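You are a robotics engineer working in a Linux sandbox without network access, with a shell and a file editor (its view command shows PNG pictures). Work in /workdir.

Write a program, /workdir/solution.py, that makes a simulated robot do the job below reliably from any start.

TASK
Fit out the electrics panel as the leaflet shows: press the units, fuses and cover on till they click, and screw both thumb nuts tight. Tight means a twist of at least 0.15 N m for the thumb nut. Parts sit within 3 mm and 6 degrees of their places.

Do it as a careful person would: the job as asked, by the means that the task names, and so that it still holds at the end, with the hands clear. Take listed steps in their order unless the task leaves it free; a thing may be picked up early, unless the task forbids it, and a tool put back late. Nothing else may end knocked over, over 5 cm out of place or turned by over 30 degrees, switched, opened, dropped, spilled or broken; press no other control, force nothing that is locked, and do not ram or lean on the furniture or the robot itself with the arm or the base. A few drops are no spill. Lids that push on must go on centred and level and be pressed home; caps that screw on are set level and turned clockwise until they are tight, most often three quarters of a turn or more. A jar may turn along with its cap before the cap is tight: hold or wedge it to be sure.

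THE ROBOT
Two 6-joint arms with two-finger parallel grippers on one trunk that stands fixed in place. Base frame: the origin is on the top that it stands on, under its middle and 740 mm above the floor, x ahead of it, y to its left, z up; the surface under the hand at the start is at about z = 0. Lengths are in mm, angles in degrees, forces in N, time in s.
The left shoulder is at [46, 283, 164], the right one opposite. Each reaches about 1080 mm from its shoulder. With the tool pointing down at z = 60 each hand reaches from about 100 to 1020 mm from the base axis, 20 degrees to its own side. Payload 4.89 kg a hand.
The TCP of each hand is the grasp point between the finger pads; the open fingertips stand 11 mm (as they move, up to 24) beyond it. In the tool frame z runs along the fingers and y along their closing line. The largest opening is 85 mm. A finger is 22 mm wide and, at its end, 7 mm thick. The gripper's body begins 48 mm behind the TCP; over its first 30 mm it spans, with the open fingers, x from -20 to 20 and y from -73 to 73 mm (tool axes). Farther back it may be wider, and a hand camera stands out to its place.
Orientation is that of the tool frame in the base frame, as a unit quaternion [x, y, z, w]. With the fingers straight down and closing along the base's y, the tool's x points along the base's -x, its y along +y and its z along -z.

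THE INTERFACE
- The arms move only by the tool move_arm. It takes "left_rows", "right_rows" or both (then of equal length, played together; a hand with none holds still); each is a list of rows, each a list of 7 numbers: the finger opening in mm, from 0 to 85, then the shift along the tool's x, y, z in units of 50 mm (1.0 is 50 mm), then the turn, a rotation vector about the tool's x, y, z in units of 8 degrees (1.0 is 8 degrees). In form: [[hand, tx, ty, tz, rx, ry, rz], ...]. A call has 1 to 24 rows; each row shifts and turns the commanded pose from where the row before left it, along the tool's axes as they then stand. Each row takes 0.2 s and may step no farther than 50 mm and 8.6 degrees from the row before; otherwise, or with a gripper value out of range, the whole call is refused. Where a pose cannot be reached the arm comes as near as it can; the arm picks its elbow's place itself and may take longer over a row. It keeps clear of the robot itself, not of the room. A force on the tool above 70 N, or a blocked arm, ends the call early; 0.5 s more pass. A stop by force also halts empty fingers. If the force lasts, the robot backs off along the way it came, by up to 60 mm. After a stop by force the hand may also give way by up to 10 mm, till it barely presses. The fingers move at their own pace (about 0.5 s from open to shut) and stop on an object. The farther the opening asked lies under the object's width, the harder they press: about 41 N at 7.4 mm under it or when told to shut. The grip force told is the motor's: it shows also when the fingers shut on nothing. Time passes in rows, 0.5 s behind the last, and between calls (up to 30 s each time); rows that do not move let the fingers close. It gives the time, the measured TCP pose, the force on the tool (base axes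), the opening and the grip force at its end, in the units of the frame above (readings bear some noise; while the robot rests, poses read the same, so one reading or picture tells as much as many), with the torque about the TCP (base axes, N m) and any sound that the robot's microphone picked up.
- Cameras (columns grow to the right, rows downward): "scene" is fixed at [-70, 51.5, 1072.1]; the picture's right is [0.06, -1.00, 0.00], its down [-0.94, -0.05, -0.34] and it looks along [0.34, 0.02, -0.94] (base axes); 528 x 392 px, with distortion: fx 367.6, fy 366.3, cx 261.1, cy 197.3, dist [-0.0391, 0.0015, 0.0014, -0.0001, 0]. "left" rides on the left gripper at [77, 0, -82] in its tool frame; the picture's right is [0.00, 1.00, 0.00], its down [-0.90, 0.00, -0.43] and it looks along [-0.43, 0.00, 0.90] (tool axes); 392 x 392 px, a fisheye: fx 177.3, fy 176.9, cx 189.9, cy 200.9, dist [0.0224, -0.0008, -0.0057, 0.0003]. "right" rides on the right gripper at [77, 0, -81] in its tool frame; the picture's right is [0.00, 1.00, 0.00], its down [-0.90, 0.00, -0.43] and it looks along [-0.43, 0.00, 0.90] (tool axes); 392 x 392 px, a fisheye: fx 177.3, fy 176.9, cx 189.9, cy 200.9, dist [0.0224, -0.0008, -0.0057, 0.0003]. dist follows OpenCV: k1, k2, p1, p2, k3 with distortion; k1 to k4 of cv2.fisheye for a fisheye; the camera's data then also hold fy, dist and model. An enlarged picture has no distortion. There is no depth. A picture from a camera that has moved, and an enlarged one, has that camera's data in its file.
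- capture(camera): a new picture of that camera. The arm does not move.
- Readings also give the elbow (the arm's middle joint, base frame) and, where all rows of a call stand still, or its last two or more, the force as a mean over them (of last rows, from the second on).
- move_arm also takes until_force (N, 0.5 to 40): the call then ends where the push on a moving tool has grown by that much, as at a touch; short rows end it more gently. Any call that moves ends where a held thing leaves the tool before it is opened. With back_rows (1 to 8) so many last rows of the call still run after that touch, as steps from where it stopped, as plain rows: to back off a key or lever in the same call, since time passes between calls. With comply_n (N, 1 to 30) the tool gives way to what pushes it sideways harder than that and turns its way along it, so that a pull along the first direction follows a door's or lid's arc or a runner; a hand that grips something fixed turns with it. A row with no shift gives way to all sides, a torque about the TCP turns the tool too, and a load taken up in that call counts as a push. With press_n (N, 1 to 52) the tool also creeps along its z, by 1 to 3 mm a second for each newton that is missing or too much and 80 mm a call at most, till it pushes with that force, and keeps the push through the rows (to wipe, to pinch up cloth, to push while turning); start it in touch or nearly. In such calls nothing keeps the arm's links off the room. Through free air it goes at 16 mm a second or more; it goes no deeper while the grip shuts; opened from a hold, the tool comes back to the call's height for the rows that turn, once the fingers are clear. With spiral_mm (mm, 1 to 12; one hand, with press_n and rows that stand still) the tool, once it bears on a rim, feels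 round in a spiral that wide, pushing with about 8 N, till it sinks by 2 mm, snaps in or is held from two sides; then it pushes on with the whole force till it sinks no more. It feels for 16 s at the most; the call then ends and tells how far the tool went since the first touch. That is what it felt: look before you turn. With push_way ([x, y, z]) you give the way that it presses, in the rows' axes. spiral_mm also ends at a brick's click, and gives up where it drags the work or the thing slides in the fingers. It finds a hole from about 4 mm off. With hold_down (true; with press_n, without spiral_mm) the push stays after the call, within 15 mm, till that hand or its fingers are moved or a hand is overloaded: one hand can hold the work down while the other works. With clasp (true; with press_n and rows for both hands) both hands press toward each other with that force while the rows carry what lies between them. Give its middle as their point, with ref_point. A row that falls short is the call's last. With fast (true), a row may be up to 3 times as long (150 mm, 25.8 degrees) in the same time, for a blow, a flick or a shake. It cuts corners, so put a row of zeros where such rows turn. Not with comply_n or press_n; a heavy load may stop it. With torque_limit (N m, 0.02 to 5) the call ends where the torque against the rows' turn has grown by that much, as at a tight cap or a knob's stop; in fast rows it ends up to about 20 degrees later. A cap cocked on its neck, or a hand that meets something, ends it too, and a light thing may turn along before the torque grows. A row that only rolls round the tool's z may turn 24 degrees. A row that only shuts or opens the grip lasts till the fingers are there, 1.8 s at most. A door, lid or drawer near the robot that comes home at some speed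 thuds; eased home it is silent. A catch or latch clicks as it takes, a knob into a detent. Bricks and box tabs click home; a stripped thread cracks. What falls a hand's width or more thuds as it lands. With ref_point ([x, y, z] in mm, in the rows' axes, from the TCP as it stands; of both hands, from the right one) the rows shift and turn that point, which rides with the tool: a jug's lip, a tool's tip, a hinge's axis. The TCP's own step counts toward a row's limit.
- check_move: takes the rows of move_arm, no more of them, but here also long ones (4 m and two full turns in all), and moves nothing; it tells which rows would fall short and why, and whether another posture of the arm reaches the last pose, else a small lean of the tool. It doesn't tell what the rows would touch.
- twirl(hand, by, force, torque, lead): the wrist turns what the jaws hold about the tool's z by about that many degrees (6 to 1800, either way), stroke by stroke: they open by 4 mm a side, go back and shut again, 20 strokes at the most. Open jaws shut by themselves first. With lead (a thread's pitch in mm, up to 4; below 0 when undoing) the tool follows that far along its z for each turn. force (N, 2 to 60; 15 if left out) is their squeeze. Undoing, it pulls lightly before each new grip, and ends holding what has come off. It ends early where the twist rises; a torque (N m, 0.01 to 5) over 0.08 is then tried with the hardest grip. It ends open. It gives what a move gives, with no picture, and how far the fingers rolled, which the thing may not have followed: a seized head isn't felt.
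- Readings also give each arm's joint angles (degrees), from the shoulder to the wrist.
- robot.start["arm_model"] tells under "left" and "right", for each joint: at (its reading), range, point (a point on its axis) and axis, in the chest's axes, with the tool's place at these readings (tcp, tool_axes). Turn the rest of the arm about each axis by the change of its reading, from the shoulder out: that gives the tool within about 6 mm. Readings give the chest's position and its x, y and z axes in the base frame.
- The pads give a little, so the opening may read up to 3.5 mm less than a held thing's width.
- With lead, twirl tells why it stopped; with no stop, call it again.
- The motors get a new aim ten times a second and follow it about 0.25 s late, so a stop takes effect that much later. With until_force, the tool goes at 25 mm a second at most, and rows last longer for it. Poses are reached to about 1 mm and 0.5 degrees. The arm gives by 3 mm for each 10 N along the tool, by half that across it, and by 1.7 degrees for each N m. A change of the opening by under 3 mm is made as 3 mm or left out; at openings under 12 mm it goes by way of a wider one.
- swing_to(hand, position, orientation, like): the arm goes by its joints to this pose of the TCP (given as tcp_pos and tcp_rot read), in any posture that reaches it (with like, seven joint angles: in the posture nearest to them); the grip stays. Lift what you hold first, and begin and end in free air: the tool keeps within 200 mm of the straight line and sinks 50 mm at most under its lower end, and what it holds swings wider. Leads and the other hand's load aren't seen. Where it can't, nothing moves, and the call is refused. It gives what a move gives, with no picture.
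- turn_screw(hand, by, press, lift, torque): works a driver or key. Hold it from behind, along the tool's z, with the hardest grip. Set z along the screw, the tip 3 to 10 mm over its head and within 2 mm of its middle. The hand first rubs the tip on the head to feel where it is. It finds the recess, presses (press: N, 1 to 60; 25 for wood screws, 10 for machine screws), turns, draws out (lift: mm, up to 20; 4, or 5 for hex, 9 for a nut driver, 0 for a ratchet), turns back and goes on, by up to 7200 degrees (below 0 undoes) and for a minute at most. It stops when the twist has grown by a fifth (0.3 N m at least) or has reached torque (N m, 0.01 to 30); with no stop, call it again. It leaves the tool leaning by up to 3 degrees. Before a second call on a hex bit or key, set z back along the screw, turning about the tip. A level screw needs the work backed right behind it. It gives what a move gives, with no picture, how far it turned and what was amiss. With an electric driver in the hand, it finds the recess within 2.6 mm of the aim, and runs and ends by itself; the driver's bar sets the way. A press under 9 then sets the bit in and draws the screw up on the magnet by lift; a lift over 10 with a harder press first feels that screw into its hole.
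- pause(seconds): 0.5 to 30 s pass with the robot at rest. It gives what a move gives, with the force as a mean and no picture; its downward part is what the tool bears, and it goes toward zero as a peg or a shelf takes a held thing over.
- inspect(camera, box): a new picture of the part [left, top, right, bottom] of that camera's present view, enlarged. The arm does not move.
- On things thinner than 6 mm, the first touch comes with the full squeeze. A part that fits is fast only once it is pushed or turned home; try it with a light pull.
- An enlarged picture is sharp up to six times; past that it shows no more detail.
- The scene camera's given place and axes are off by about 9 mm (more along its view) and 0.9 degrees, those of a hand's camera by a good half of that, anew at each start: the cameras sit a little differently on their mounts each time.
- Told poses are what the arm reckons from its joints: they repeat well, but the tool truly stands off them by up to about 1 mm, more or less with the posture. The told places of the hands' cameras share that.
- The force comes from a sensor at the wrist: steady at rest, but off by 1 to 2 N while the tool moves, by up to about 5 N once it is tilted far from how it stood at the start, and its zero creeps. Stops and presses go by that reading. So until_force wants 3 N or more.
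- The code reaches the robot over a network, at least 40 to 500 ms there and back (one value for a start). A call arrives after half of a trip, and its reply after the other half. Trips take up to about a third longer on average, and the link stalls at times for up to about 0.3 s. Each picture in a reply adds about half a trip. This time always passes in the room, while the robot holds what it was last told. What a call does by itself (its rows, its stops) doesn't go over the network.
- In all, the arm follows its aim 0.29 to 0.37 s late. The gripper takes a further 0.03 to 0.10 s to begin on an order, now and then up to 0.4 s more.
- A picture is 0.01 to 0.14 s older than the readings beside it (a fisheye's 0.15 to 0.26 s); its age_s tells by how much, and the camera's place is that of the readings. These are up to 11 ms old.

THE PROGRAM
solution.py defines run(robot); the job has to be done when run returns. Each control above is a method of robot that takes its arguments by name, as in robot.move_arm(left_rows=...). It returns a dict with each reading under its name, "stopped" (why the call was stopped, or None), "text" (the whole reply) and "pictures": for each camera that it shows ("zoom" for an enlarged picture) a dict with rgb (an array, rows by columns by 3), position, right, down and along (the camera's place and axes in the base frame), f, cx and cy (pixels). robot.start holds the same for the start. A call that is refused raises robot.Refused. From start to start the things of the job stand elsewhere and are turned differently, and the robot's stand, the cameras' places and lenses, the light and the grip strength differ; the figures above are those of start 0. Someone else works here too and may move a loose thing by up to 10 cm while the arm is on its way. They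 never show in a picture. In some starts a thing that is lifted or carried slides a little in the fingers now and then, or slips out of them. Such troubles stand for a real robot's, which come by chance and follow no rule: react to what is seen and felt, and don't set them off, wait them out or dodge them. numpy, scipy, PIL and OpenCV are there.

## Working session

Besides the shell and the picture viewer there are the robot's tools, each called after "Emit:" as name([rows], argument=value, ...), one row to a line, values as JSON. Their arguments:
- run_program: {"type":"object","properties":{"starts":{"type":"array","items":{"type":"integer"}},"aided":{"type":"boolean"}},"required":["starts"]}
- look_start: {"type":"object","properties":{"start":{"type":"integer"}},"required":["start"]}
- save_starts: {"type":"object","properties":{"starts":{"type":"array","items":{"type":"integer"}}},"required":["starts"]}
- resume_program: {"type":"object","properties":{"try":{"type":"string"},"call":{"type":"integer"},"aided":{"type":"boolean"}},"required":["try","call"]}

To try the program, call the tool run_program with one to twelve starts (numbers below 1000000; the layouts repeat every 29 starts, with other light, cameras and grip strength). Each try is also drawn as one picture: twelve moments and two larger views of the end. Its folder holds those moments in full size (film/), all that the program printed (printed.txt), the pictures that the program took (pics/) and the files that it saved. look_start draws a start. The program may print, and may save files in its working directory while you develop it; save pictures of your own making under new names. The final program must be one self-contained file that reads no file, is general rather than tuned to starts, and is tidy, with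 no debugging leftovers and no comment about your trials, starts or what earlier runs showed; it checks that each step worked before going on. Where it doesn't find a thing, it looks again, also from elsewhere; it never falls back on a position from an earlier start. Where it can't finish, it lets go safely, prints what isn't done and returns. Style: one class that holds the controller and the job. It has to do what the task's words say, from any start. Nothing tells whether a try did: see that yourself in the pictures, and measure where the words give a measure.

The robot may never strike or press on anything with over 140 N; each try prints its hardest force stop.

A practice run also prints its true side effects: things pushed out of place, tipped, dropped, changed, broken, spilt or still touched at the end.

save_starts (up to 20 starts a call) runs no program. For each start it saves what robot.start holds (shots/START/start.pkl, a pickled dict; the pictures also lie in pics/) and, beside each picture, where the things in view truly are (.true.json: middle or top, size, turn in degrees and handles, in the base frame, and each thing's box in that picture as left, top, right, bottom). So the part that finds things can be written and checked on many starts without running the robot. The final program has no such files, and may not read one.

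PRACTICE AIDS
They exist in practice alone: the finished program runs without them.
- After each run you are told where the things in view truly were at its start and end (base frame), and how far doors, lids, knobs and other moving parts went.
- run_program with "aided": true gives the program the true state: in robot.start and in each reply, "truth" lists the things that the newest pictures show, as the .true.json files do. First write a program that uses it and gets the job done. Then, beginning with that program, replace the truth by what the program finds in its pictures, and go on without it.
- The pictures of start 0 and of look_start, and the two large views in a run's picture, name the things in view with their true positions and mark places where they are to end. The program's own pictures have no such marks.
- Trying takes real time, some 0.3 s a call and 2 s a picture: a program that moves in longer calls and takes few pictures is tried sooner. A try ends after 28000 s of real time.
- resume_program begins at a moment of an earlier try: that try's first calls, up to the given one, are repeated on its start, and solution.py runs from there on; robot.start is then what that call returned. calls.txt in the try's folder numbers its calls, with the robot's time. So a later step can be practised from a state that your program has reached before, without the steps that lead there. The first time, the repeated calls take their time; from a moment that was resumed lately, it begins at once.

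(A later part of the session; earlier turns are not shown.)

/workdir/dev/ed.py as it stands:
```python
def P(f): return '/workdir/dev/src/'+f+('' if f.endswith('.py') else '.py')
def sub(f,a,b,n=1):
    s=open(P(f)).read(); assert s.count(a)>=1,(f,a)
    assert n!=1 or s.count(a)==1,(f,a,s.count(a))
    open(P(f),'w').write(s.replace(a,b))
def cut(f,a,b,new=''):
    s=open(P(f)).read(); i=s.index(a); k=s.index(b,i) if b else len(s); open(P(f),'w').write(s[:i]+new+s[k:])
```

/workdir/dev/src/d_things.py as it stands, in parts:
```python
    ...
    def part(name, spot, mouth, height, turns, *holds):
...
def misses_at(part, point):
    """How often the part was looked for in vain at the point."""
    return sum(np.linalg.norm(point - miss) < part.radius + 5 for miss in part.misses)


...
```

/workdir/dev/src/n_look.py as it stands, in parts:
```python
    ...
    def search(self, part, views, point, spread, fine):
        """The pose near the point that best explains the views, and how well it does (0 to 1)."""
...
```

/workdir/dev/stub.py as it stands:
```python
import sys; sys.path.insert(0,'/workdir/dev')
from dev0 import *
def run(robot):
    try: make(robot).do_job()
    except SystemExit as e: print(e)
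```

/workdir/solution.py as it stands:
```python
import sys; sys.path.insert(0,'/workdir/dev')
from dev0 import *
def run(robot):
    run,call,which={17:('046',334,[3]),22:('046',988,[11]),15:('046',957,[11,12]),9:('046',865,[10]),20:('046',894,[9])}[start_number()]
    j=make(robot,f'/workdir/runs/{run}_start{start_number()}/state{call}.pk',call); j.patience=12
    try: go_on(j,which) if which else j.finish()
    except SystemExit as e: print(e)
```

```bash
cd /workdir/dev; cat src/p_fit.py src/q_job.py
```

```text
    # ------------------------------------------------------------------------
    # Fitting parts
    # ------------------------------------------------------------------------

    def bring(self, part):
        """Brings the held part just over its place. Returns the pose at which it will sit."""
        hand, panel, seat = part.hand, self.panel[part.hand], self.best_seating(part)
        if seat is None:
            raise RuntimeError("it cannot be fitted as it is held")
        self.make_room(hand, (panel @ seat)[:3, 3])
        T = panel @ seat @ inverse(part.in_hand)
        over = part.depth + 6
        self.go(hand, moved(T, Z * (over + (110 if part.name == "battery" else 30))))
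        self.slide(hand, moved(T, Z * over), step=15, exact=1.9)
        self.measure_held(part)
        return self.measure_panel(part, seat) @ seat

    def measure_panel(self, part, seat):
        """Finds the panel afresh from the picture of the place under the held part."""
        hand, panel = part.hand, self.panel[part.hand]
        view = self.look(hand, apply(panel, seat[:3, 3] + Z * (part.depth - part.shape.size[2] / 2)), 60)
        view.screens += placed(part.shape.solids, view.tool @ part.in_hand)
        view.screens += self.solids_of(other for other in self.parts if other.fitted)
        T, borne = fit_edges(PANEL, panel, [view], (2.5, 2, 1.5, 1, 0.8, 0.6), 0.05, (1, 1, 0.7, 0.2, 0.2, 0.3))
        self.note_panel(view, seat, T, borne)
        return T if borne > 0.35 else panel

    def align(self, part, goal):
        """Shifts the hand till the underside of the held part is just where it is at the goal."""
        hand, foot = part.hand, -Z * part.shape.size[2] / 2
        for attempt in range(6):
            miss = apply(goal, foot) - apply(self.tool(hand) @ part.in_hand, foot)
            self.say("miss", miss)
            if np.linalg.norm(miss * [1, 1, 0.3]) < 0.3 + 0.07 * attempt:
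                return
            self.follow(hand, [moved(self.aim[hand], miss * (0.8 if attempt else 1))])

    def press(self, hand, force, spiral=None):
        """Presses straight down, feeling round for a hole if a spiral is given."""
        options = {"spiral_mm": spiral} if spiral else {}
        self.follow(hand, [self.aim[hand]] * (2 if spiral else 12), press_n=force, push_way=(-self.aim[hand][2, :3]).tolist(), **options)

    def insert(self, part):
        """Puts the held part in its place and makes it fast."""
        hand, seat = part.hand, self.bring(part)
        T, over = seat @ inverse(part.in_hand), Z * (part.depth + 2.5)
        self.slide(hand, moved(T, over))
        self.align(part, moved(seat, over))
        start, self.clicked = self.aim[hand], False

        def sunk():
            return part.depth - (self.tool(hand)[2, 3] - T[2, 3])

        self.feel(hand, moved(start, -over - 2 * Z), 4, 1)
        self.tell(hand, T, "felt")
        if part.clicks or sunk() < part.depth - 2:
            self.press(hand, 30 if part.clicks else 10, spiral=3 + 2 * (part.snags > 0))
            self.tell(hand, T, "pressed")
        if part.clicks and not self.clicked and sunk() > 3:
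            self.press(hand, 45)
            self.tell(hand, T, "pressed hard")
        entered = self.clicked if part.clicks else sunk() > (6 if part.name == "thumb nut" else part.depth - 6)
        if not entered:
            self.slide(hand, self.tool(hand))
            stuck = self.feel(hand, moved(self.aim[hand], 5 * Z), 8, 1)
            self.tell(hand, T, "pulled")
            if not stuck or not part.clicks:
                self.slide(hand, moved(self.aim[hand], over + 10 * Z), step=5)
                raise RuntimeError("it did not go in")
        part.entered = True
        if part.name == "thumb nut":
            part.worked_from, seat = (hand, pose(self.tool(hand)[:3, 3] * [1, 1, 0] + T[2, 3] * Z, T[:3, :3])), moved(seat, Z)
            self.screw(hand, RUN_DOWN)
        self.let_go(part)
        if part.clicks and not self.clicked:
            self.press_home(hand, part, seat)
        if not (self.clicked and part.clicks or self.sits(hand, part, seat)):
            raise RuntimeError("it does not sit right")
        part.pose, part.fitted = seat, True

    def screw(self, hand, angle):
        """Turns the nut between the fingers clockwise by the angle, or till it is tight. Tells whether it is."""
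        for _ in range(5):
            reading = self.call("twirl", hand=hand, by=min(angle, 1800), torque=TIGHT, lead=1.0)
            self.tell(hand, self.aim[hand], "twirl")
            self.take_aim(hand)
            angle -= abs(reading["fingers rolled"])
            if reading["stopped"] or angle < 60:
                break
        return "twist" in str(reading["stopped"])

    def tighten(self, nut):
        """Goes back to a nut that was run down its stud, and screws it tight."""
        hand, T = nut.worked_from
        nut.tight = False
        self.make_room(hand, T[:3, 3])
        self.go(hand, moved(T, 45 * Z), nut.holds[0].width + 14)
        self.slide(hand, moved(T, 16 * Z), step=15, exact=1.9)
        self.feel(hand, moved(T, 0.5 * Z), 6, 3)
        self.tell(hand, T, "at nut")
        nut.tight = self.screw(hand, 3000)
        self.tell(hand, T, "tightened")
        self.grip(hand, nut.holds[0].width + 14)
        self.slide(hand, moved(self.aim[hand], 40 * Z), step=15)
        if not (nut.tight and self.sits(hand, nut, nut.pose)):
            nut.tight = False
            raise RuntimeError("the nut did not get tight")

    def press_home(self, hand, part, seat):
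        """Presses with the shut fingertips on a part that stands in its place."""
        self.grip(hand, 0)
        T = pose(seat[:3, 3] + Z * (part.shape.size[2] / 2 + tip_reach(0)), self.aim[hand][:3, :3])
        self.slide(hand, moved(T, Z * (part.depth + 4)), exact=1.9)
        self.feel(hand, moved(T, -2 * Z), 4, 1)
        self.press(hand, 45)
        self.tell(hand, T, "pressed home")
        self.slide(hand, moved(self.aim[hand], 45 * Z), step=15)
        self.grip(hand, 60)

    def sits(self, hand, part, seat):
        """Whether the picture from the hand above it shows the part at its seat."""
        self.rest(hand)
        view = self.look(hand, seat[:3, 3], min(1.1 * part.radius + 10, 90))
        view.screens += self.solids_of(other for other in self.parts if other.fitted and other is not part)
        T, borne = self.refit(part.shape, seat, view, 1.4, (1, 1, 2, 0.5, 0.5, 1))
        part.pose = seat
        self.note("sits", part, view, T, borne)
        return borne > 0.3 and np.linalg.norm(difference(T, seat)[:3] * [1, 1, 0.55]) < 2.6

    def is_home(self, part, hand):
        """Whether the part, as the hand has just examined it, sits in its place; a nut may be higher on its stud."""
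        misses = np.array([difference(part.pose, self.panel[hand] @ part.seat @ turned) for turned in part.turns])
        if part.name == "thumb nut":
            return np.linalg.norm(misses[0, :2]) < 2.5 and abs(misses[0, 2]) < 9
        return np.linalg.norm(misses[0, :3]) < 2.6 and (part.name == "flasher" or np.linalg.norm(misses[:, 3:], axis=1).min() < 5)

    def let_go(self, part):
        hand = part.hand
        part.pose, part.examined = self.tool(hand) @ part.in_hand, False
        rise = 14 + tip_reach(0) - apply(part.in_hand, part.shape.hull)[:, 2].min()
        self.grip(hand, part.hold.width + RELEASE + 0.5)
        part.hand = self.held[hand] = None
        self.slide(hand, backed(self.tool(hand), rise), step=15)

    def put_down(self, part):
        """Lays the held part on a free spot, where it can be taken afresh."""
        hand, grasp, solids = part.hand, inverse(part.in_hand), self.obstacles()
        faces = [Z, -Z, *(way for hold in holds_of(part, part.hold.axis, 2) for way in (hold.axis, -hold.axis))]
        under = max(faces, key=lambda way: way @ grasp[:3, 2])
        under = under if angle_between(under, grasp[:3, 2]) < 45 else grasp[:3, 2]
        level = frame((0, 0, 0), under, np.roll(under, 1) + 0.1)
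        floors, others = self.floors(solids, BOARD_TOP + 1)
        best = (-np.inf, None)
        for _ in range(400):
            place = apply(self.panel[hand], self.random.uniform((-230, -330, 0), (130, 330, 0)))
            ring = heights(place + np.c_[outline(8) * (part.radius + 22), np.zeros(8)], floors)
            worth = self.spot_worth(part, place + Z * ring[0], solids) - np.ptp(ring)
            if worth > best[0] and place[0] > 150:
                P = pointing_down(place, self.random.uniform(0, 360)) @ inverse(level)
                P = moved(P, Z * (ring[0] - apply(P, part.shape.hull)[:, 2].min()))
                room = separation(part.shape.solids + placed(gripper(part.hold.width + 10), grasp), P[None], others)[0]
                worth += self.arm_worth(hand, [P @ grasp, moved(P @ grasp, 60 * Z)], solids) + min(room - 25, 0) / 15
                if worth > best[0] and room > 8:
                    best = (worth, P @ grasp)
        if best[1] is None:
            raise RuntimeError("there is no room to put it down")
        T = best[1]
        self.make_room(hand, T[:3, 3])
        self.go(hand, moved(T, 45 * Z))
        self.slide(hand, moved(T, 18 * Z), step=15)
        self.feel(hand, moved(T, -4 * Z), 4, 1.5)
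        self.let_go(part)

    # ------------------------------------------------------------------------
    # The job
    # ------------------------------------------------------------------------

    def advance(self, part):
        """Takes the part one step on from wherever it is."""
        held = self.held["left"] or self.held["right"]
        if held and (held is not part or part.snags > 1):
            self.put_down(held)
        elif part.pose is None:
            self.find_again(part)
        elif not held:
            seen_by = self.examine(part)
            part.fitted = part.entered and self.is_home(part, seen_by)
            if not part.fitted:
                self.pick(part, seen_by)
        elif self.best_seating(part) is not None:
            if part.name == "flasher":
                self.measure_plug(part)
            self.insert(part)
        elif part.passes < 3 and (plan := self.plan_handover(part, -1.3 - 0.4 * part.picks)):
            self.hand_over(part, *plan)
        else:
            self.put_down(part)

    def fit(self, part):
        """Goes on with a part till it is fitted or the tries are used up."""
        self.say("-----", part.name)
        for _ in range(30):
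            try:
                self.advance(part)
            except (RuntimeError, ValueError, np.linalg.LinAlgError) as trouble:
                print(f"{part.name}: {trouble}")
                self.trouble()
                part.snags += 1
                for held in filter(None, list(self.held.values())):
                    if not self.is_held(held):
                        self.lose(held, self.tool(held.hand)[:3, 3])
            self.save()
            if part.fitted or part.snags > 13:
                break
        return part.fitted

    def attempt(self, step, *arguments):
        """Tries a step up to three times. Tells whether it worked."""
        for _ in range(3):
            try:
                step(*arguments)
                return True
            except (RuntimeError, ValueError, np.linalg.LinAlgError) as trouble:
                print(f"{step.__name__}: {trouble}")
                self.trouble()
        return False

    def finish(self):
        """Fits all parts in their order, then tightens the nuts by turns."""
        if all(part.fitted or self.fit(part) for part in self.parts):
            first, second = self.parts[-2:]
            for nut in (first, second, first):
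                self.attempt(self.tighten, nut)

    def do_job(self):
        for part in self.parts:
            self.limit_bites(part)
        if self.attempt(self.explore):
            self.save()
            self.finish()
        for held in filter(None, list(self.held.values())):
            self.attempt(self.put_down, held)
        for hand in sorted(HANDS, key=lambda hand: self.joints(hand)[0]):
            self.attempt(self.park, hand)
        left = [part.name for part in self.parts if not part.fitted or part.name == "thumb nut" and not part.tight]
        print("Not done: " + ", ".join(left) if left else "The panel is fitted out.")


def run(robot):
    PanelFitter(robot).do_job()
```

```bash
cd /workdir/dev; grep -n "def misses_at" -A6 src/*.py; grep -n "misses" src/*.py | grep -v "def misses(" | cut -c1-170; cat cmpv.py; sed -n 236,277p src/o_hold.py
```

```text
src/d_things.py:108:def misses_at(part, point):
src/d_things.py-109-    """How often the part was looked for in vain at the point."""
src/d_things.py-110-    return sum(np.linalg.norm(point - miss) < part.radius + 5 for miss in part.misses)
src/d_things.py-111-
src/d_things.py-112-
src/d_things.py-113-def distinct(part, poses):
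src/d_things.py-114-    """Leaves out the poses that are much like an earlier one."""
src/d_things.py:88:                      examined=False, last_at=None, misses=[], picks=0, passes=0, snags=0, clicks=name not in ("battery", "clamp bar", "thumb nut"),
src/d_things.py:108:def misses_at(part, point):
src/d_things.py:110:    return sum(np.linalg.norm(point - miss) < part.radius + 5 for miss in part.misses)
src/e_regions.py:34:        misses = pixels[:, None] - GROUND_CHROMA - cast
src/e_regions.py:35:        weights = np.exp(-np.sum(misses ** 2, 2) / (2 * width ** 2))
src/e_regions.py:36:        cast += np.einsum("ij,ijk->k", weights, misses) / weights.sum()
src/n_look.py:15:        merits += self.random.normal(0, 8 * misses_at(part, point), len(merits))
src/n_look.py:130:        x = least_squares(misses, np.r_[np.zeros(6), panel[:2, 3], turn_of(panel)[2]]).x
src/n_look.py:141:        self.mount[hand], self.panel[hand] = unpack(least_squares(misses, x).x)
src/n_look.py:243:            quality -= 0.2 * misses_at(part, point) + 0.02 * rank
src/n_look.py:288:        if part.entered and misses_at(part, seat[:3, 3]) < 2:
src/o_hold.py:9:        doubts = misses_at(part, point)
src/o_hold.py:30:            part.misses.append(point)
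src/p_fit.py:133:        misses = np.array([difference(part.pose, self.panel[hand] @ part.seat @ turned) for turned in part.turns])
src/p_fit.py:135:            return np.linalg.norm(misses[0, :2]) < 2.5 and abs(misses[0, 2]) < 9
src/p_fit.py:136:        return np.linalg.norm(misses[0, :3]) < 2.6 and (part.name == "flasher" or np.linalg.norm(misses[:, 3:], axis=1).min() < 5)
from dev0 import *
def getcmp(run,k):
    S,V,idx,pi,truth=pickle.load(open(f'/workdir/runs/{run}/cmp{k:03d}.pk','rb')); pickle.dump(S,open('/tmp/S%d.pk'%os.getpid(),'wb'))
    j=make(Record(start=None,Refused=Exception),'/tmp/S%d.pk'%os.getpid()); part=j.parts[pi]
    for v in V+j.first_views: v.fresh=None
    return j,part,V,[j.first_views[i] for i in idx],truth
def cmps(run): return [int(f[-6:-3]) for f in sorted(glob.glob(f'/workdir/runs/{run}/cmp*.pk'))]
if __name__=='__main__':
    rows=[]
    for run,k,which in eval(sys.argv[1]):
        j,part,V,B,truth=getcmp(run,k); row=[]
        for i in which:
            c=changes(V[i],B[i],j.cast[V[i].hand],[p for p in j.parts if p is not part and p.pose is not None])
            row+=[np.dstack([np.uint8((c.fresh*steepness(c)*3000).clip(0,255))]*3),V[i].rgb,np.dstack([np.uint8(c.tones['evidence'][0]*127+127)]*3)][len(row)//2 and 0:]
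        rows.append(np.hstack(row))
    cv2.imwrite('/tmp/a.png',cv2.resize(np.vstack(rows),None,fx=.7,fy=.7,interpolation=cv2.INTER_AREA)[:,:,::-1])
            raise RuntimeError("it is no longer where it was")
        T = found @ plan.grasp
        self.slide(hand, backed(T, np.linalg.norm((over - part.pose @ plan.grasp)[:3, 3]) - 18), exact=1.9)
        part.pose = found
        try:
            self.close_on(hand, part, plan.hold, T, plan.opening, 3.0 if plan.above < 2.5 else 0.0)
            part.picks, part.passes, part.snags = part.picks + 1, 0, 0
            self.slide(hand, moved(self.aim[hand], 12 * Z), step=6)
        finally:
            self.slide(hand, moved(outside, 12 * Z), step=20)
        self.measure_held(part)

    def spot_worth(self, part, point, solids):
        """How well a part could be picked up from the spot: more for room round it, and away from the arms' bases."""
        walls = [s for s in solids if s.corners[..., 2].max() > point[2] + 1]
        bases = np.linalg.norm(point[:2] - ARM_BASE[:2] * [[1, 1], [1, -1]], axis=1).min()
        return 1.5 * np.log(np.clip(gaps(point + 3 * Z, walls) - part.radius + 10, 1, 80)) + min(bases, 330) / 100 + min(bases, 210) / 15

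    def stances(self, part, solids):
        """Poses at which the shut fingertips rest on the part, flat or with one edge. The roomy and upright ones come first."""
        body, shut, count = placed(part.shape.solids, part.pose), gripper(0), 3000
        leans = self.random.choice([0, 0, 14, -14, 24, -24, 33, -33, 40, -40], count)
        under, astray = self.random.uniform(-6, 6, (count, 2)), self.random.uniform(-1, 1, (count, 2)) * part.radius / 3
        tools = np.array([pointing_down((0, 0, 0), self.random.uniform(0, 360)) @ pose(rotation=turn(X * lean)) for lean in leans])
        tips = np.c_[under[:, 0], np.where(leans, -6.6 * np.sign(tools[:, 2, 1]), under[:, 1]), np.full(count, tip_reach(0))]
        tools[:, :3, 3] = body[0].corners.mean((0, 1)) + np.c_[astray, np.zeros(count)] - np.einsum("nij,nj->ni", tools[:, :3, :3], tips)
        for _ in range(5):
            tools[:, 2, 3] -= separation(shut[:2], tools, body).clip(None, 0)
        room = np.minimum(separation(shut, tools, GUARDED) - 1, separation(shut, tools, solids) - 1.5)
        worth = room.clip(None, 8) / 8 - np.abs(leans) / 30 - np.abs(under[:, 0]) / 10 - np.linalg.norm(astray, axis=1) / 4
        return np.array([tools[i] for i in np.argsort(-worth) if room[i] > 0][:120])

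    def slides(self, part, start, around):
        """Free ways for the part to slide and turn on its ground, each as a series of motions. Those to roomy spots come first."""
        centre, floors, options = start[:3, 3], self.floors(around)[0], []
        bearings = np.arange(0, 360, 20)
        short = itertools.product(bearings + self.random.uniform(0, 20), (9, 20, 36, 60, 95), (0, 22, -22, 45, -45, 68, -68, 90))
        long = itertools.product(turn_of(self.panel["left"])[2] + np.add.outer([0, 90, 180, 270], [-3, 0, 3]).ravel(), (150, 200, 250, 330), [0])
        distances = [gaps(centre, [s]) - part.radius for s in around]
        for bearing, length, angle in itertools.chain(short, long):
            shift = length * turn(Z * bearing) @ X
            shares = np.linspace(0, 1, max(length // 6, abs(angle) // 4) + 2)
```

```bash
cd /workdir/dev; cat t_cmp.py; ls /workdir/runs/050_start9; cat dev0.py
```

```text
from cmpv import *
np.set_printoptions(precision=0)
for run in sys.argv[1:]:
    log=open(f'/workdir/runs/{run}/log.txt').read().split('\n')
    for i,l in enumerate(log):
        if not ('STOP DROP' in l or 'left the tool' in l and 'STOP' in l): continue
        ks=[re.search(r'compared 8 cmp(\d+)',x) for x in log[i:i+4]]; ks=[int(k[1]) for k in ks if k]
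        if not ks: continue
        j,part,V,B,truth=getcmp(run,ks[0]); t0=time.time()
        C=[changes(v,b,j.cast[v.hand],[p for p in j.parts if p is not part and p.pose is not None]) for v,b in zip(V,B)]
        ts=[np.array(t['centre']) for t in truth if kind(t)==part.name]; err=lambda p:min(np.linalg.norm(p-t) for t in ts)
        out=[]
        for pt in j.blobs(part,C)[:5]:
            T,q=j.search(part,C,pt,3+part.radius/4,False)
            if T is None: continue
            F,f=j.search(part,C,T[:3,3],6,True) if q>.15 else (T,0)
            out.append(f"{'*' if err(F[:3,3])<part.radius*.5 else ''}{err(F[:3,3]):.0f}:{q:.2f}/{f:.2f}")
        print(run[4:],ks[0],part.name,ts[-1],'  '.join(out),flush=True)
calls.txt
cmp001.pk
cmp002.pk
cmp003.pk
cmp004.pk
cmp005.pk
cmp006.pk
cmp007.pk
cmp008.pk
cmp009.pk
cmp010.pk
film
film.png
log.txt
pics
printed.txt
solution.py
state1027.pk
state1115.pk
state1144.pk
state1228.pk
state1319.pk
state1348.pk
state1432.pk
state1519.pk
state1549.pk
state1640.pk
state880.pk
state886.pk
state934.pk
import os,sys,re,traceback
sys.path.insert(0,'/workdir/dev')
from devutil import *
G=load(); G.pop("run"); globals().update(G)
np.set_printoptions(suppress=True,precision=1,linewidth=200)
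class Dev(PanelFitter):
    quiet=False; shots=0
    def say(s,*a): print(f"[{s.robot.calls} {s.reading['clock']:.0f}s]",*a,flush=True,file=open('log.txt','a'))
    def true(s,part,T):
        L=s.robot.truth; L=L['things'] if isinstance(L,dict) else L or []
        L=[t for t in L if kind(t)==part.name]
        if not L: return ''
        t=min(L,key=lambda t:np.linalg.norm(T[:3,3]-t['centre']))
        return f"err {T[:3,3]-t['centre']} tilt {angle_between(T[:3,2],Z):.1f}/{t['tilt']}"
    def snap(s,tag,items,view):
        s.shots+=1; cv2.imwrite(f'v{s.shots:03d}_{tag}.jpg',draw(G,items,view)[:,:,::-1])
    def note(s,tag,part,view,T,borne):
        was=view.tool@part.in_hand if part.hand==view.hand else part.pose; d=difference(T,was); R=view.tool[:3,:3]
        s.say(tag,part.name,view.hand,f'b{borne:.2f}',d[:3]@R,d[3:]@R,s.true(part,T),f'v{s.shots+1}'); s.snap(tag,[(part.shape,T)],view)
    def note_panel(s,view,seat,T,borne):
        d=difference(T@seat,s.panel[view.hand]@seat); s.say('panel',f'b{borne:.2f}',d[:3],d[3:],f'v{s.shots+1}'); s.snap('panel',[(PANEL,T)],view)
    def note_plug(s,part,views,T,fits):
        s.shots+=1; s.say('plug',difference(T,part.in_hand),' '.join(f'{turn_of(inverse(part.in_hand)@F)[2]:.0f}:{b:.2f}' for F,b in sorted(fits,key=lambda f:-f[1])[:7]),f'v{s.shots}')
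        cv2.imwrite(f'v{s.shots:03d}_plug.jpg',np.hstack([cv2.resize(draw(G,[(part.shape,T)],v),(700,700)) for v in views])[:,:,::-1]); pickle.dump((views,part.in_hand),open('plug.pk','wb'))
    def tell(s,hand,T,tag=''):
        r=s.reading; s.say(tag,'off',difference(s.tool(hand),T),'F',s.force(hand),'M',r[hand+'_ft_torque'],'op',s.opening(hand),[l.split('; the commanded')[0].split('hand): ')[-1] for l in r['text'].split('\n') if not re.match(r'(left|right|chest)[_ ]|clock|.*stops so far',l)])
    def state(s):
        if not getattr(s,'first_file',None) and s.first_views:
            s.first_file=os.path.abspath('first.pk'); pickle.dump([Record(**{**vars(v),'tones':{}}) for v in s.first_views],open(s.first_file,'wb'))
        return dict(first_file=getattr(s,'first_file',None),mount=s.mount,told_mount=s.told_mount,lens=s.lens,cast=s.cast,panel=s.panel,fixtures=s.fixtures,aim=s.aim,jaws=s.jaws,reading={k:v for k,v in s.reading.items() if k not in('pictures','truth')},
            parts=[{k:v for k,v in vars(p).items() if k not in('shape','holds')} for p in s.parts])
    def save(s,tag=''):
        pickle.dump(s.state(),open(f'state{s.robot.calls}.pk','wb')); s.say('saved',tag)
    def trouble(s):
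        e=sys.exc_info()[1]; s.say('TROUBLE',repr(e)[:200],'|',' '.join(f.name for f in traceback.extract_tb(e.__traceback__)[1:]),s.reading.get('heard') or '')
        if not isinstance(e,RuntimeError): s.say(traceback.format_exc()[-600:])
        s.troubles=getattr(s,'troubles',0)+1
        if s.troubles>s.patience: raise SystemExit('too many troubles')
    patience=10
    drop_rate=0; dice=None; panel_only=False
    def call(s,control,**a):
        hand=next((h for h in HANDS if h+'_rows' in a),None); part=hand and s.held[hand]
        ks=[]
        if s.drop_rate and part and len(a)==1 and len(a[hand+'_rows'])>3 and not getattr(part,'dropped',0) and s.is_held(part):
            T=s.aim[hand]
            for k,r in enumerate(a[hand+'_rows'][:-2]):
                T=T@pose(np.array(r[1:4])*50,turn(np.array(r[4:])*8))
                if not s.panel_only or s.on_panel(T[:3,3],0): ks.append(k)
            if ks and s.panel_only: part.dropped=1
        if ks and s.dice.random()<s.drop_rate:
            rows=a[hand+'_rows']; k=ks[s.dice.integers(len(ks))]; part.dropped=1
            rows=rows[:k+1]+[[min(85,rows[0][0]+25)]+r[1:] for r in rows[k+1:k+3]]+[[min(85,rows[0][0]+25)]+[0]*6]*2+[[rows[0][0]]+[0]*6]
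            r=PanelFitter.call(s,control,**{hand+'_rows':rows[-24:] if len(rows)<25 else rows[:19]+rows[-5:]}); r['stopped']='DROP injected'
            s.say('STOP DROP',part.name,s.tool(hand)[:3,3].round()); return r
        r=PanelFitter.call(s,control,**a)
        if r['stopped'] and 'as was asked' not in r['stopped'] and 'it sank' not in r['stopped'] and control!='twirl' or 'leant' in r['text'] or r.get('heard') and 'snap' not in r['heard']: s.say('STOP',r['stopped'],re.findall('.*leant.*',r['text']),r.get('heard'),[f.name for f in traceback.extract_stack()[-6:-2]])
        return r
    def in_reach(s,hand,T):
        step = inverse(s.aim[hand]) @ T
        t=s.robot.check_move(**{hand + "_rows": [np.r_[s.jaws[hand], step[:3, 3] / 50, turn_of(step) / 8].tolist()]})["text"]
        if "fall short" in t: s.say('GUARD',t[:260].replace('\n',' '),T[:3,3],T[:3,2],T[:3,0])
        return "fall short" not in t
    def note_spot(s,part,q):
        if part.pose is None: s.say('spot',part.name,'NONE'); return
        L=[t for t in s.robot.ever.values() if kind(t)==part.name]; e=min([np.linalg.norm(part.pose[:3,3]-t['centre']) for t in L],default=-1)
        if e>8 or q<0.45 or part.misses or part.picks: s.say('spot',part.name,round(q,2),part.pose[:3,3],f'err {e:.0f}')
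    def note_exam(s,part,views,T,q):
        if T is None: s.say('exam',part.name,'NONE'); return
        s.say('exam',part.name,views[0].hand,f'q{q:.2f}',T[:3,3].round(),s.true(part,T),f'v{s.shots+1}'); s.shots+=1
        cv2.imwrite(f'v{s.shots:03d}_exam.jpg',np.hstack([draw(G,[(part.shape,T)],v) for v in views])[:,:,::-1])
    def compare(s,part,earlier):
        V=PanelFitter.compare(s,part,earlier); s.shots+=1
        pickle.dump((s.state(),[Record(**{**vars(v),'tones':{}}) for v in V],[next(i for i,f in enumerate(s.first_views) if f is b) for b in earlier],[p is part for p in s.parts].index(True),list(s.robot.ever.values())),open(f'cmp{s.shots:03d}.pk','wb')); s.say('compared',len(V),f'cmp{s.shots}')
        return V
    def keep(s,views):
        if s.robot.ever and start_number()<58 and not os.path.exists(f'/workdir/data2/{start_number()}.pkl'):
            pickle.dump(dict(survey=[Record(**{**vars(v),'tones':{}}) for v in views],truth=list(s.robot.ever.values()),told=s.told_mount,mount=s.mount,panel=s.panel),open(f'/workdir/data2/{start_number()}.pkl','wb'))
def make(robot,state=None,calls=0):
    r=Spy(robot); r.calls=calls
    if state is None: return Dev(r)
    S=pickle.load(open(state,'rb')); j=Dev.__new__(Dev); j.robot=r; j.reading=robot.start; j.random=np.random.default_rng(0); j.parts=new_parts(); j.held={h:None for h in HANDS}; j.surveyed=True; j.clicked=False
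    for p,d in zip(j.parts,S.pop('parts')):
        vars(p).update({k:v for k,v in d.items() if k in('pose','hand','in_hand','fitted','hold','examined','last_at','misses','picks','passes','snags','worked_from','tight','entered')})
        if p.hand: j.held[p.hand]=p
    vars(j).update(S); j.first_views=pickle.load(open(S['first_file'],'rb')) if S.get('first_file') else []
    for v in j.first_views: v.fresh=None
    for p in j.parts: j.limit_bites(p)
    if robot.start: j.reading=robot.start
    return j
def off(run,call):
    return make(Record(start=None,Refused=Exception),sorted(glob.glob(f'/workdir/runs/{run}*/state{call}.pk'),key=len)[0],call)

def go_on(j,which=range(13)):
    all(j.fit(j.parts[i]) for i in which if not j.parts[i].fitted)
class Replay:
    """serves the recorded pictures of a run, by call number"""
    Refused=Exception
    def __init__(s,run):
        s.dir=glob.glob(f'/workdir/runs/{run}')[0]; s.n=int(s.dir.split('start')[-1]); s.start=pickle.load(open(f'/workdir/shots/{s.n}/start.pkl','rb'))
    def view(s,j,k,hand,opening=85):
        p=json.load(open(f'{s.dir}/pics/{k:03d}_zoom.json')); p=p.get('camera',p) if 'f' not in p else p
        tool=camera_pose(p)@inverse(j.told_mount[hand])
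        return Record(rgb=cv2.imread(f'{s.dir}/pics/{k:03d}_zoom.png')[:,:,::-1].copy(),f=p['f'],centre=np.array([p['cx'],p['cy']]),hand=hand,tool=tool,camera=tool@j.mount[hand],tones={},screens=placed(gripper(opening)[:-1],tool),arms=(np.zeros((1,3)),np.zeros(1)))
    def calls(s): return sorted(int(f.split('/')[-1][:-9]) for f in glob.glob(s.dir+'/pics/*_zoom.png'))
```

```bash
cd /workdir/dev; python - <<'EOF'
from ed import *
sub('d_things','< part.radius + 5 for miss','< min(part.radius + 5, 35) for miss')
sub('n_look','''            quality -= 0.2 * misses_at(part, point) + 0.02 * rank
''','''            if quality > 0.2 and views[0].fresh is not None:
                closer, borne = self.search(part, views, T[:3, 3], 6, fine=True)
                T, quality = closer if borne > 0.45 else T, (2 * quality + max(borne, 0)) / 3
            if T is not None:
                quality -= 0.2 * misses_at(part, T[:3, 3]) + 0.02 * rank
''')
EOF
(python t_cmp.py 046_start9 046_start15 046_start17 050_start9 > /tmp/c1.txt &  python t_cmp.py 046_start18 046_start20 046_start22 046_start6 > /tmp/c2.txt; wait); cut -c1-150 /tmp/c1.txt /tmp/c2.txt
```

```text
Traceback (most recent call last):
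  File "/workdir/dev/t_cmp.py", line 17, in <module>
    out.append(f"{'*' if err(F[:3,3])<part.radius*.5 else ''}{err(F[:3,3]):.0f}:{q:.2f}/{f:.2f}")
                             ~^^^^^^
TypeError: 'NoneType' object is not subscriptable
Traceback (most recent call last):
  File "/workdir/dev/t_cmp.py", line 17, in <module>
    out.append(f"{'*' if err(F[:3,3])<part.radius*.5 else ''}{err(F[:3,3]):.0f}:{q:.2f}/{f:.2f}")
                             ~^^^^^^
TypeError: 'NoneType' object is not subscriptable
```

```bash
cd /workdir/dev; sed -i "s|            out.append(f\"{'\*' if err|            if F is None: F=T\n&|" t_cmp.py
(python t_cmp.py 046_start9 046_start15 046_start17 050_start9 > /tmp/c1.txt &  python t_cmp.py 046_start18 046_start20 046_start22 046_start6 > /tmp/c2.txt; wait); cut -c1-150 /tmp/c1.txt /tmp/c2.txt
```

```text
start9 12 regulator [ 332. -241.   25.] *16:0.77/0.59  130:0.24/0.00
start9 80 green fuse [182. 110.  15.] 
start9 111 clamp bar [342.  98.  82.] *1:0.44/0.84  129:0.50/0.16  87:0.38/0.37  126:0.18/0.00
start15 20 flasher [  76. -122.   15.] 295:0.19/0.18  315:0.16/0.16  270:0.11/0.00  429:0.19/0.00  366:0.10/0.00
start15 44 red fuse [247.  49.  15.] *2:0.67/0.87  234:-1.10/0.00  102:0.10/0.00  192:0.11/0.00  230:0.08/0.00
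start15 73 yellow fuse [365. -51.  35.] *2:1.26/0.96
start15 120 thumb nut [369.  48.  39.] 115:-0.25/0.00  146:0.23/0.28  *2:0.87/1.03  67:0.63/0.46  109:0.25/0.28
start17 12 regulator [320.  31.  59.] *1:0.39/0.66  *1:0.39/0.67  186:0.14/0.00  252:0.18/0.00
start17 25 flasher [414.  24.  54.] *1:0.94/1.08  263:0.14/0.00  332:0.18/0.00  *1:1.07/1.08  122:0.24/0.25
start17 39 relay [360. -88.  46.] *1:0.49/0.60  *1:0.67/0.68  54:0.32/0.26  *1:0.44/0.70  252:0.02/0.00
start18 4 ignition unit [ 356. -217.   34.] *3:0.70/0.84  237:0.07/0.00  213:0.09/0.00  130:0.19/0.00  22:0.53/0.69
start18 16 regulator [223. 185.  34.] 
start18 28 flasher [347. -53.  47.] *1:0.99/1.11  83:0.16/0.16  *11:0.40/0.73  *1:0.32/1.09  *1:0.71/1.09
start18 55 red fuse [241.  89.  15.] 11:0.65/0.92
start18 95 green fuse [375.  39.  35.] *1:1.05/0.96
start18 107 green fuse [411. -24.  35.] *1:0.83/0.91
start18 117 green fuse [ 175. -103.    3.] 
start18 130 cover [ 281. -145.   54.] *1:0.20/0.82  *1:0.34/0.82  185:0.20/0.23  *3:0.28/0.50  133:0.23/0.23
start18 164 thumb nut [311. -42.  39.] 84:0.09/0.00  *4:0.89/0.63  *2:-0.42/0.00  25:0.63/0.44  67:0.14/0.00
start20 5 ignition unit [ 349. -203.   36.] *1:0.92/1.07  *1:1.02/1.07  21:0.41/0.43  348:0.18/0.00  163:0.10/0.00
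start20 21 regulator [ 366. -220.   25.] *0:0.70/0.90  84:0.40/0.66  132:-0.45/0.00
start20 59 red fuse [308. 224.  15.] *2:1.15/0.84  236:0.03/0.00
start20 109 battery [515. -31.  32.] 55:0.39/0.00  63:0.21/0.38
start22 4 ignition unit [ 172. -101.   20.] 30:0.36/0.00  273:0.12/0.00  203:-0.09/0.00  201:0.00/0.00  149:0.02/0.00
start22 17 regulator [362.  29.  45.] *1:0.83/1.12  132:0.13/0.00  150:-0.17/0.00
start22 68 yellow fuse [355.  57.  42.] *4:1.14/0.80  403:0.27/0.28  293:0.24/0.21  385:0.26/0.30
start22 72 yellow fuse [352.  57.  42.] *5:0.81/0.71  409:0.32/0.27  295:0.25/0.22  362:0.19/0.28  378:0.33/0.18
start22 85 green fuse [238. -95.  15.] *1:1.20/0.99
start22 115 clamp bar [332. 117.  33.] *1:0.36/0.81  49:0.50/0.76
start22 126 thumb nut [299.  64.  71.] 30:-0.04/0.00  124:0.37/0.31  170:0.12/0.00  *2:0.70/0.74  101:0.40/0.31
start6 12 regulator [ 344. -235.   40.] *8:0.65/0.42  *3:0.45/0.54  145:0.06/0.00  88:0.12/0.00
```

```bash
cd /workdir/dev; python - <<'EOF'
from ed import *
sub('n_look','if quality > 0.2 and views','if quality > 0.18 and views')
sub('n_look','(2 * quality + max(borne, 0)) / 3','(quality + 2 * max(borne, 0)) / 3')
EOF
cp stub.py /workdir/solution.py; cat lg.sh tr.sh; cat src/m_move.py
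```

```text
cat /workdir/runs/$1*/log.txt | grep -v "${2:-miss\|saved}" | grep -v '^ *[~^]*$\|^  File\|^    \|Traceback' | sed 's/the force on the tool changed by as much as was asked/TOUCH/; s/the \(left\|right\) tool went since the first touch/went/; s/it sank and bears again, or is held from two sides/SANK/; s/  */ /g; s/\[ /[/g' | cut -c1-${3:-190}
# usage: sh tr.sh RUN [from-pattern] [lines before]
sh /workdir/dev/lg.sh $1 "miss\|saved\|pulled\|panel\|STOP.*sank" 400 | sed -n "/${2:-.}/,\$p" | grep -B${3:-2} "TROUBLE\|STOP\|GUARD" | sed "s/; the commanded pose is now the measured one//; s/RuntimeError//; s/ M \[[^]]*\]//; s/stopped in row . //" | grep -v '^--' | cut -c1-170


class PanelFitter:
    """Fits out the electrics panel. A step that fails raises RuntimeError and is tried again."""

    def __init__(self, robot):
        self.robot = robot
        self.reading = robot.start
        self.random = np.random.default_rng(0)
        self.aim = {hand: self.tool(hand) for hand in HANDS}
        self.jaws = {hand: 85.0 for hand in HANDS}
        self.held = {hand: None for hand in HANDS}
        self.lens = {hand: robot.start["pictures"][hand] for hand in HANDS}
        self.told_mount = {hand: inverse(self.tool(hand)) @ camera_pose(self.lens[hand]) for hand in HANDS}
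        self.mount = dict(self.told_mount)
        self.fixtures = {"room": placed(ROOM, pose((310, -150, 0))) + STAND, "unseen": UNSEEN}
        self.cast, self.panel = {}, {}
        self.parts = new_parts()
        self.first_views, self.clicked = [], False

    # ------------------------------------------------------------------------
    # Readings and plain moves
    # ------------------------------------------------------------------------

    def tool(self, hand):
        return pose(self.reading[hand + "_tcp_pos"], Rotation.from_quat(self.reading[hand + "_tcp_rot"]).as_matrix())

    def joints(self, hand):
        return np.delete(np.array(self.reading[hand + "_joint angles"], float), 2)

    def opening(self, hand):
        return self.reading[hand + "_opening"]

    def force(self, hand):
        return np.array(self.reading.get(hand + "_mean force") or self.reading[hand + "_contact_force"], float)

    def call(self, control, **arguments):
        try:
            self.reading = getattr(self.robot, control)(**arguments)
        except self.robot.Refused as refusal:
            raise RuntimeError(f"{control} was refused: {refusal}") from refusal
        self.clicked |= any(sound in str(self.reading.get("heard")) for sound in ("snap", "click"))
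        return self.reading

    def take_aim(self, hand):
        """After a call that ended by feel, the aim is where the tool would spring to without its load."""
        T = self.tool(hand)
        self.aim[hand] = moved(T, -T[:3, :3] @ (self.force(hand) @ T[:3, :3] * [0.15, 0.15, 0.3]))

    def follow(self, hand, poses, **options):
        """Plays the poses as rows. Returns why that stopped, or None."""
        for first in range(0, len(poses), 24):
            some = poses[first:first + 24]
            steps = [inverse(A) @ B for A, B in zip([self.aim[hand]] + some, some)]
            rows = [np.r_[self.jaws[hand], step[:3, 3] / 50, turn_of(step) / 8].tolist() for step in steps]
            stopped = self.call("move_arm", **{hand + "_rows": rows}, **options)["stopped"]
            self.aim[hand] = some[-1]
            if stopped or "press_n" in options:
                self.take_aim(hand)
            if stopped:
                return stopped
        return None

    def line(self, A, B, step=48.0):
        change = difference(B, A)
        count = int(max(np.linalg.norm(change[:3]) / step, np.linalg.norm(change[3:]) / min(8.0, step / 3))) + 1
        return [nudged(A, change * (i + 1) / count) for i in range(count)]

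    def travel(self, hand, poses, exact):
        """Moves through free air. If it has to be exact, what is left over at the end is made up for."""
        goal = poses[-1]
        for _ in range(3):
            stopped = self.follow(hand, poses + [goal] * (exact < 2))
            if stopped:
                raise RuntimeError(f"the {hand} hand was stopped: {stopped}")
            miss = difference(goal, self.tool(hand))
            if max(np.linalg.norm(miss[:3]), np.linalg.norm(miss[3:])) <= exact:
                return
            self.aim[hand] = self.tool(hand)
            poses = self.line(self.aim[hand], goal)
        if np.linalg.norm(miss[:3]) > exact + 4:
            raise RuntimeError(f"the {hand} hand falls short")

    def slide(self, hand, T, step=48.0, exact=4.0):
        self.travel(hand, self.line(self.aim[hand], T, step), exact)

    def rest(self, hand, rows=2):
        self.follow(hand, [self.aim[hand]] * rows)

    def grip(self, hand, opening):
        self.jaws[hand] = float(np.clip(opening, 0, 85))
        self.rest(hand, 1)
        return self.opening(hand)

    def feel(self, hand, T, force=4.0, step=2.0):
        """Goes toward T till it touches something. Tells whether it did."""
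        return self.follow(hand, self.line(self.aim[hand], T, step), until_force=force) is not None

    # ------------------------------------------------------------------------
    # Keeping clear of things
    # ------------------------------------------------------------------------

    def obstacles(self, but=None, near=None):
        """The solids of all that is known, or of what is near (a point, a distance)."""
        solids = sum(self.fixtures.values(), []) + self.solids_of(part for part in self.parts if part is not but)
        return [s for s in solids if near is None or gaps(near[0], [s]) < near[1]]

    def solids_of(self, parts):
        """The solids of those parts that are known to lie somewhere."""
        return [s for part in parts if part.pose is not None and not part.hand for s in placed(part.shape.solids, part.pose)]

    def screens(self, part, point):
        """What may hide the part's edges near the point. The board is taken a little lower, as the part may rest on it."""
        floors, others = self.floors(self.obstacles(but=part, near=(point, 200)))
        return placed(floors, pose(-2 * Z)) + others

    def load_balls(self, hand):
        balls, part = hand_balls(self.opening(hand)), self.held[hand]
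        if part:
            balls = np.vstack([balls, np.c_[apply(part.in_hand, part.balls[:, :3]), part.balls[:, 3]]])
        return balls

    def room(self, hand, joints, balls, solids, other=None):
        """For rows of joint angles: the least gap from the arm and the balls on its tool to the solids, itself and the other arm."""
        middles, radii = arm_balls(hand, joints, balls)
        least = (gaps(middles[:, FIXED_BALLS:], solids) - radii[FIXED_BALLS:]).min(1)
        pairs = [(slice(WRIST_BALLS, None), middles[:, :TRUNK_BALLS], radii[:TRUNK_BALLS])]
        if other is not None:
            pairs.append((slice(None), *arm_balls(OTHER[hand], other, self.load_balls(OTHER[hand]))))
        for mine, theirs, their_radii in pairs:
            apart = np.linalg.norm(middles[:, mine, None] - theirs[:, None], axis=-1)
            least = np.minimum(least, (apart - radii[mine, None] - their_radii).min((1, 2)))
        return least

    def route(self, hand, goal):
        """Joint angles along a clear way to the goal that keeps above all loose things; None if none is found."""
        ends = np.array([self.joints(hand), goal])
        around = self.load_balls(hand), self.obstacles(), self.joints(OTHER[hand])
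        rooms, tools = self.room(hand, ends, *around), arm_links(hand, ends)[0]

        def clear(joints, wanted):
            places = arm_links(hand, joints)[0][:, :3, 3]
            away = places[:, None] - tools[:, :3, 3]
            margin = (rooms - 2 + np.linalg.norm(away, axis=2) * wanted / 180).min(1).clip(None, wanted)
            high = (places[:, 2] > TRAVEL_HEIGHT - 15) | (np.linalg.norm(away[..., :2], axis=2).min(1) < 15)
            steady = wrist_reach(joints) > min(LEAST_REACH, wrist_reach(ends[0])) - 5
            return high & steady & (self.room(hand, joints, *around) >= margin)

        def leg(a, b):
            return np.linspace(a, b, int(np.abs((b - a) * JOINT_SWING).max() / 12) + 2)

        raised = [solve_arm(hand, moved(T, Z * (height - T[2, 3])))
                  for T in tools for height in (TRAVEL_HEIGHT, 190, 250, 330, 450) if height > T[2, 3]]
        upright = [np.r_[bearing, STOWED[1:]] for bearing in (*ends[:, 0], RESTING[0])]
        known = np.array([*ends, *(q for q in raised if q is not None), *upright, RESTING])
        for count, wanted in ((0, 20), (200, 20), (300, 10)):
            shares = self.random.uniform(-0.3, 1.3, (count, 1)).clip(0, 1)
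            extra = ends[0] + shares * (ends[1] - ends[0]) + self.random.normal(0, 35, (count, 6)) * self.random.random((count, 1))
            nodes = np.vstack([known, extra.clip(*JOINT_RANGE.T)])
            nodes = np.vstack([ends, nodes[2:][clear(nodes, wanted)[2:]]])
            lengths = np.linalg.norm((nodes[:, None] - nodes) * JOINT_SWING, axis=2) + 40
            checked = set()
            while len(checked) < 400:
                before = dijkstra(lengths, indices=1, return_predecessors=True)[1]
                path = [0]
                while path[-1] not in (1, -9999):
                    path.append(before[path[-1]])
                if path[-1] != 1:
                    break
                for a, b in set(zip(path, path[1:])) - checked:
                    checked.add((a, b))
                    way = leg(nodes[a], nodes[b])
                    if not all(clear(some, wanted).all() for some in (way[len(way) // 8 // 2::len(way) // 8 + 1], way)):
                        lengths[a, b] = lengths[b, a] = np.inf
                if np.isfinite(lengths[path[:-1], path[1:]]).all():
                    return np.vstack([leg(nodes[a], nodes[b]) for a, b in zip(path, path[1:])])
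        return None

    def go(self, hand, T, opening=None, exact=4.0):
        """Takes the tool to T by a clear way. The fingers narrow before it, or widen after it."""
        if opening is not None and opening < self.jaws[hand]:
            self.grip(hand, opening)
        goal = solve_arm(hand, T)
        way = None if goal is None else self.route(hand, goal)
        if way is None:
            raise RuntimeError(f"there is no clear way for the {hand} hand")
        poses, last = [], self.aim[hand]
        tools = list(arm_links(hand, way)[0][:-1]) + [T]
        for here, ahead in zip(tools, tools[1:]):
            if len(self.line(last, ahead)) > 1:
                poses += self.line(last, here)
                last = here
        self.travel(hand, poses + self.line(last, T), exact)
        if opening not in (None, self.jaws[hand]):
            self.grip(hand, opening)

    def park(self, hand, joints=RESTING):
        if np.abs(self.joints(hand) - joints).max() > 3:
            self.go(hand, arm_links(hand, joints)[0][0])

    def make_room(self, hand, point):
        """Takes the other arm out of the way of work at the point."""
        other = OTHER[hand]
        if np.linalg.norm(point[:2] - ARM_BASE[:2] * [1, SIDE[other]]) < 380:
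            self.park(other, STOWED)
        elif self.joints(other)[0] < 100:
            self.park(other)

    # ------------------------------------------------------------------------
    # Pictures
    # ------------------------------------------------------------------------

    def look(self, hand, point, radius):
        """An enlarged picture, from where the hand is, of a ball round the point."""
        window = fisheye_window(self.lens[hand], apply(inverse(self.tool(hand) @ self.mount[hand]), point), radius)
        picture = self.robot.inspect(camera=hand, box=window)["pictures"]["zoom"]
        tool = camera_pose(picture) @ inverse(self.told_mount[hand])
        return Record(rgb=picture["rgb"], f=picture["f"], centre=np.array([picture["cx"], picture["cy"]]),
                      hand=hand, tool=tool, camera=tool @ self.mount[hand], ball=(point, radius), tones={}, fresh=None,
                      screens=placed(gripper(self.opening(hand))[:-1], tool), arms=self.arms_in_view(hand, self.joints(hand)))

    def arms_in_view(self, hand, joints):
        own = arm_balls(hand, joints, NO_BALLS)
        other = arm_balls(OTHER[hand], self.joints(OTHER[hand]), hand_balls(self.opening(OTHER[hand])))
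        return np.vstack([own[0][0, :TRUNK_BALLS], other[0][0]]), np.r_[own[1][:TRUNK_BALLS], other[1]]

    def camera_at(self, hand, position, yaw):
        """The pose, fingers down, that puts the hand's camera at the position."""
        T = pointing_down((0, 0, 0), yaw)
        return moved(T, position - (T @ self.mount[hand])[:3, 3])
```

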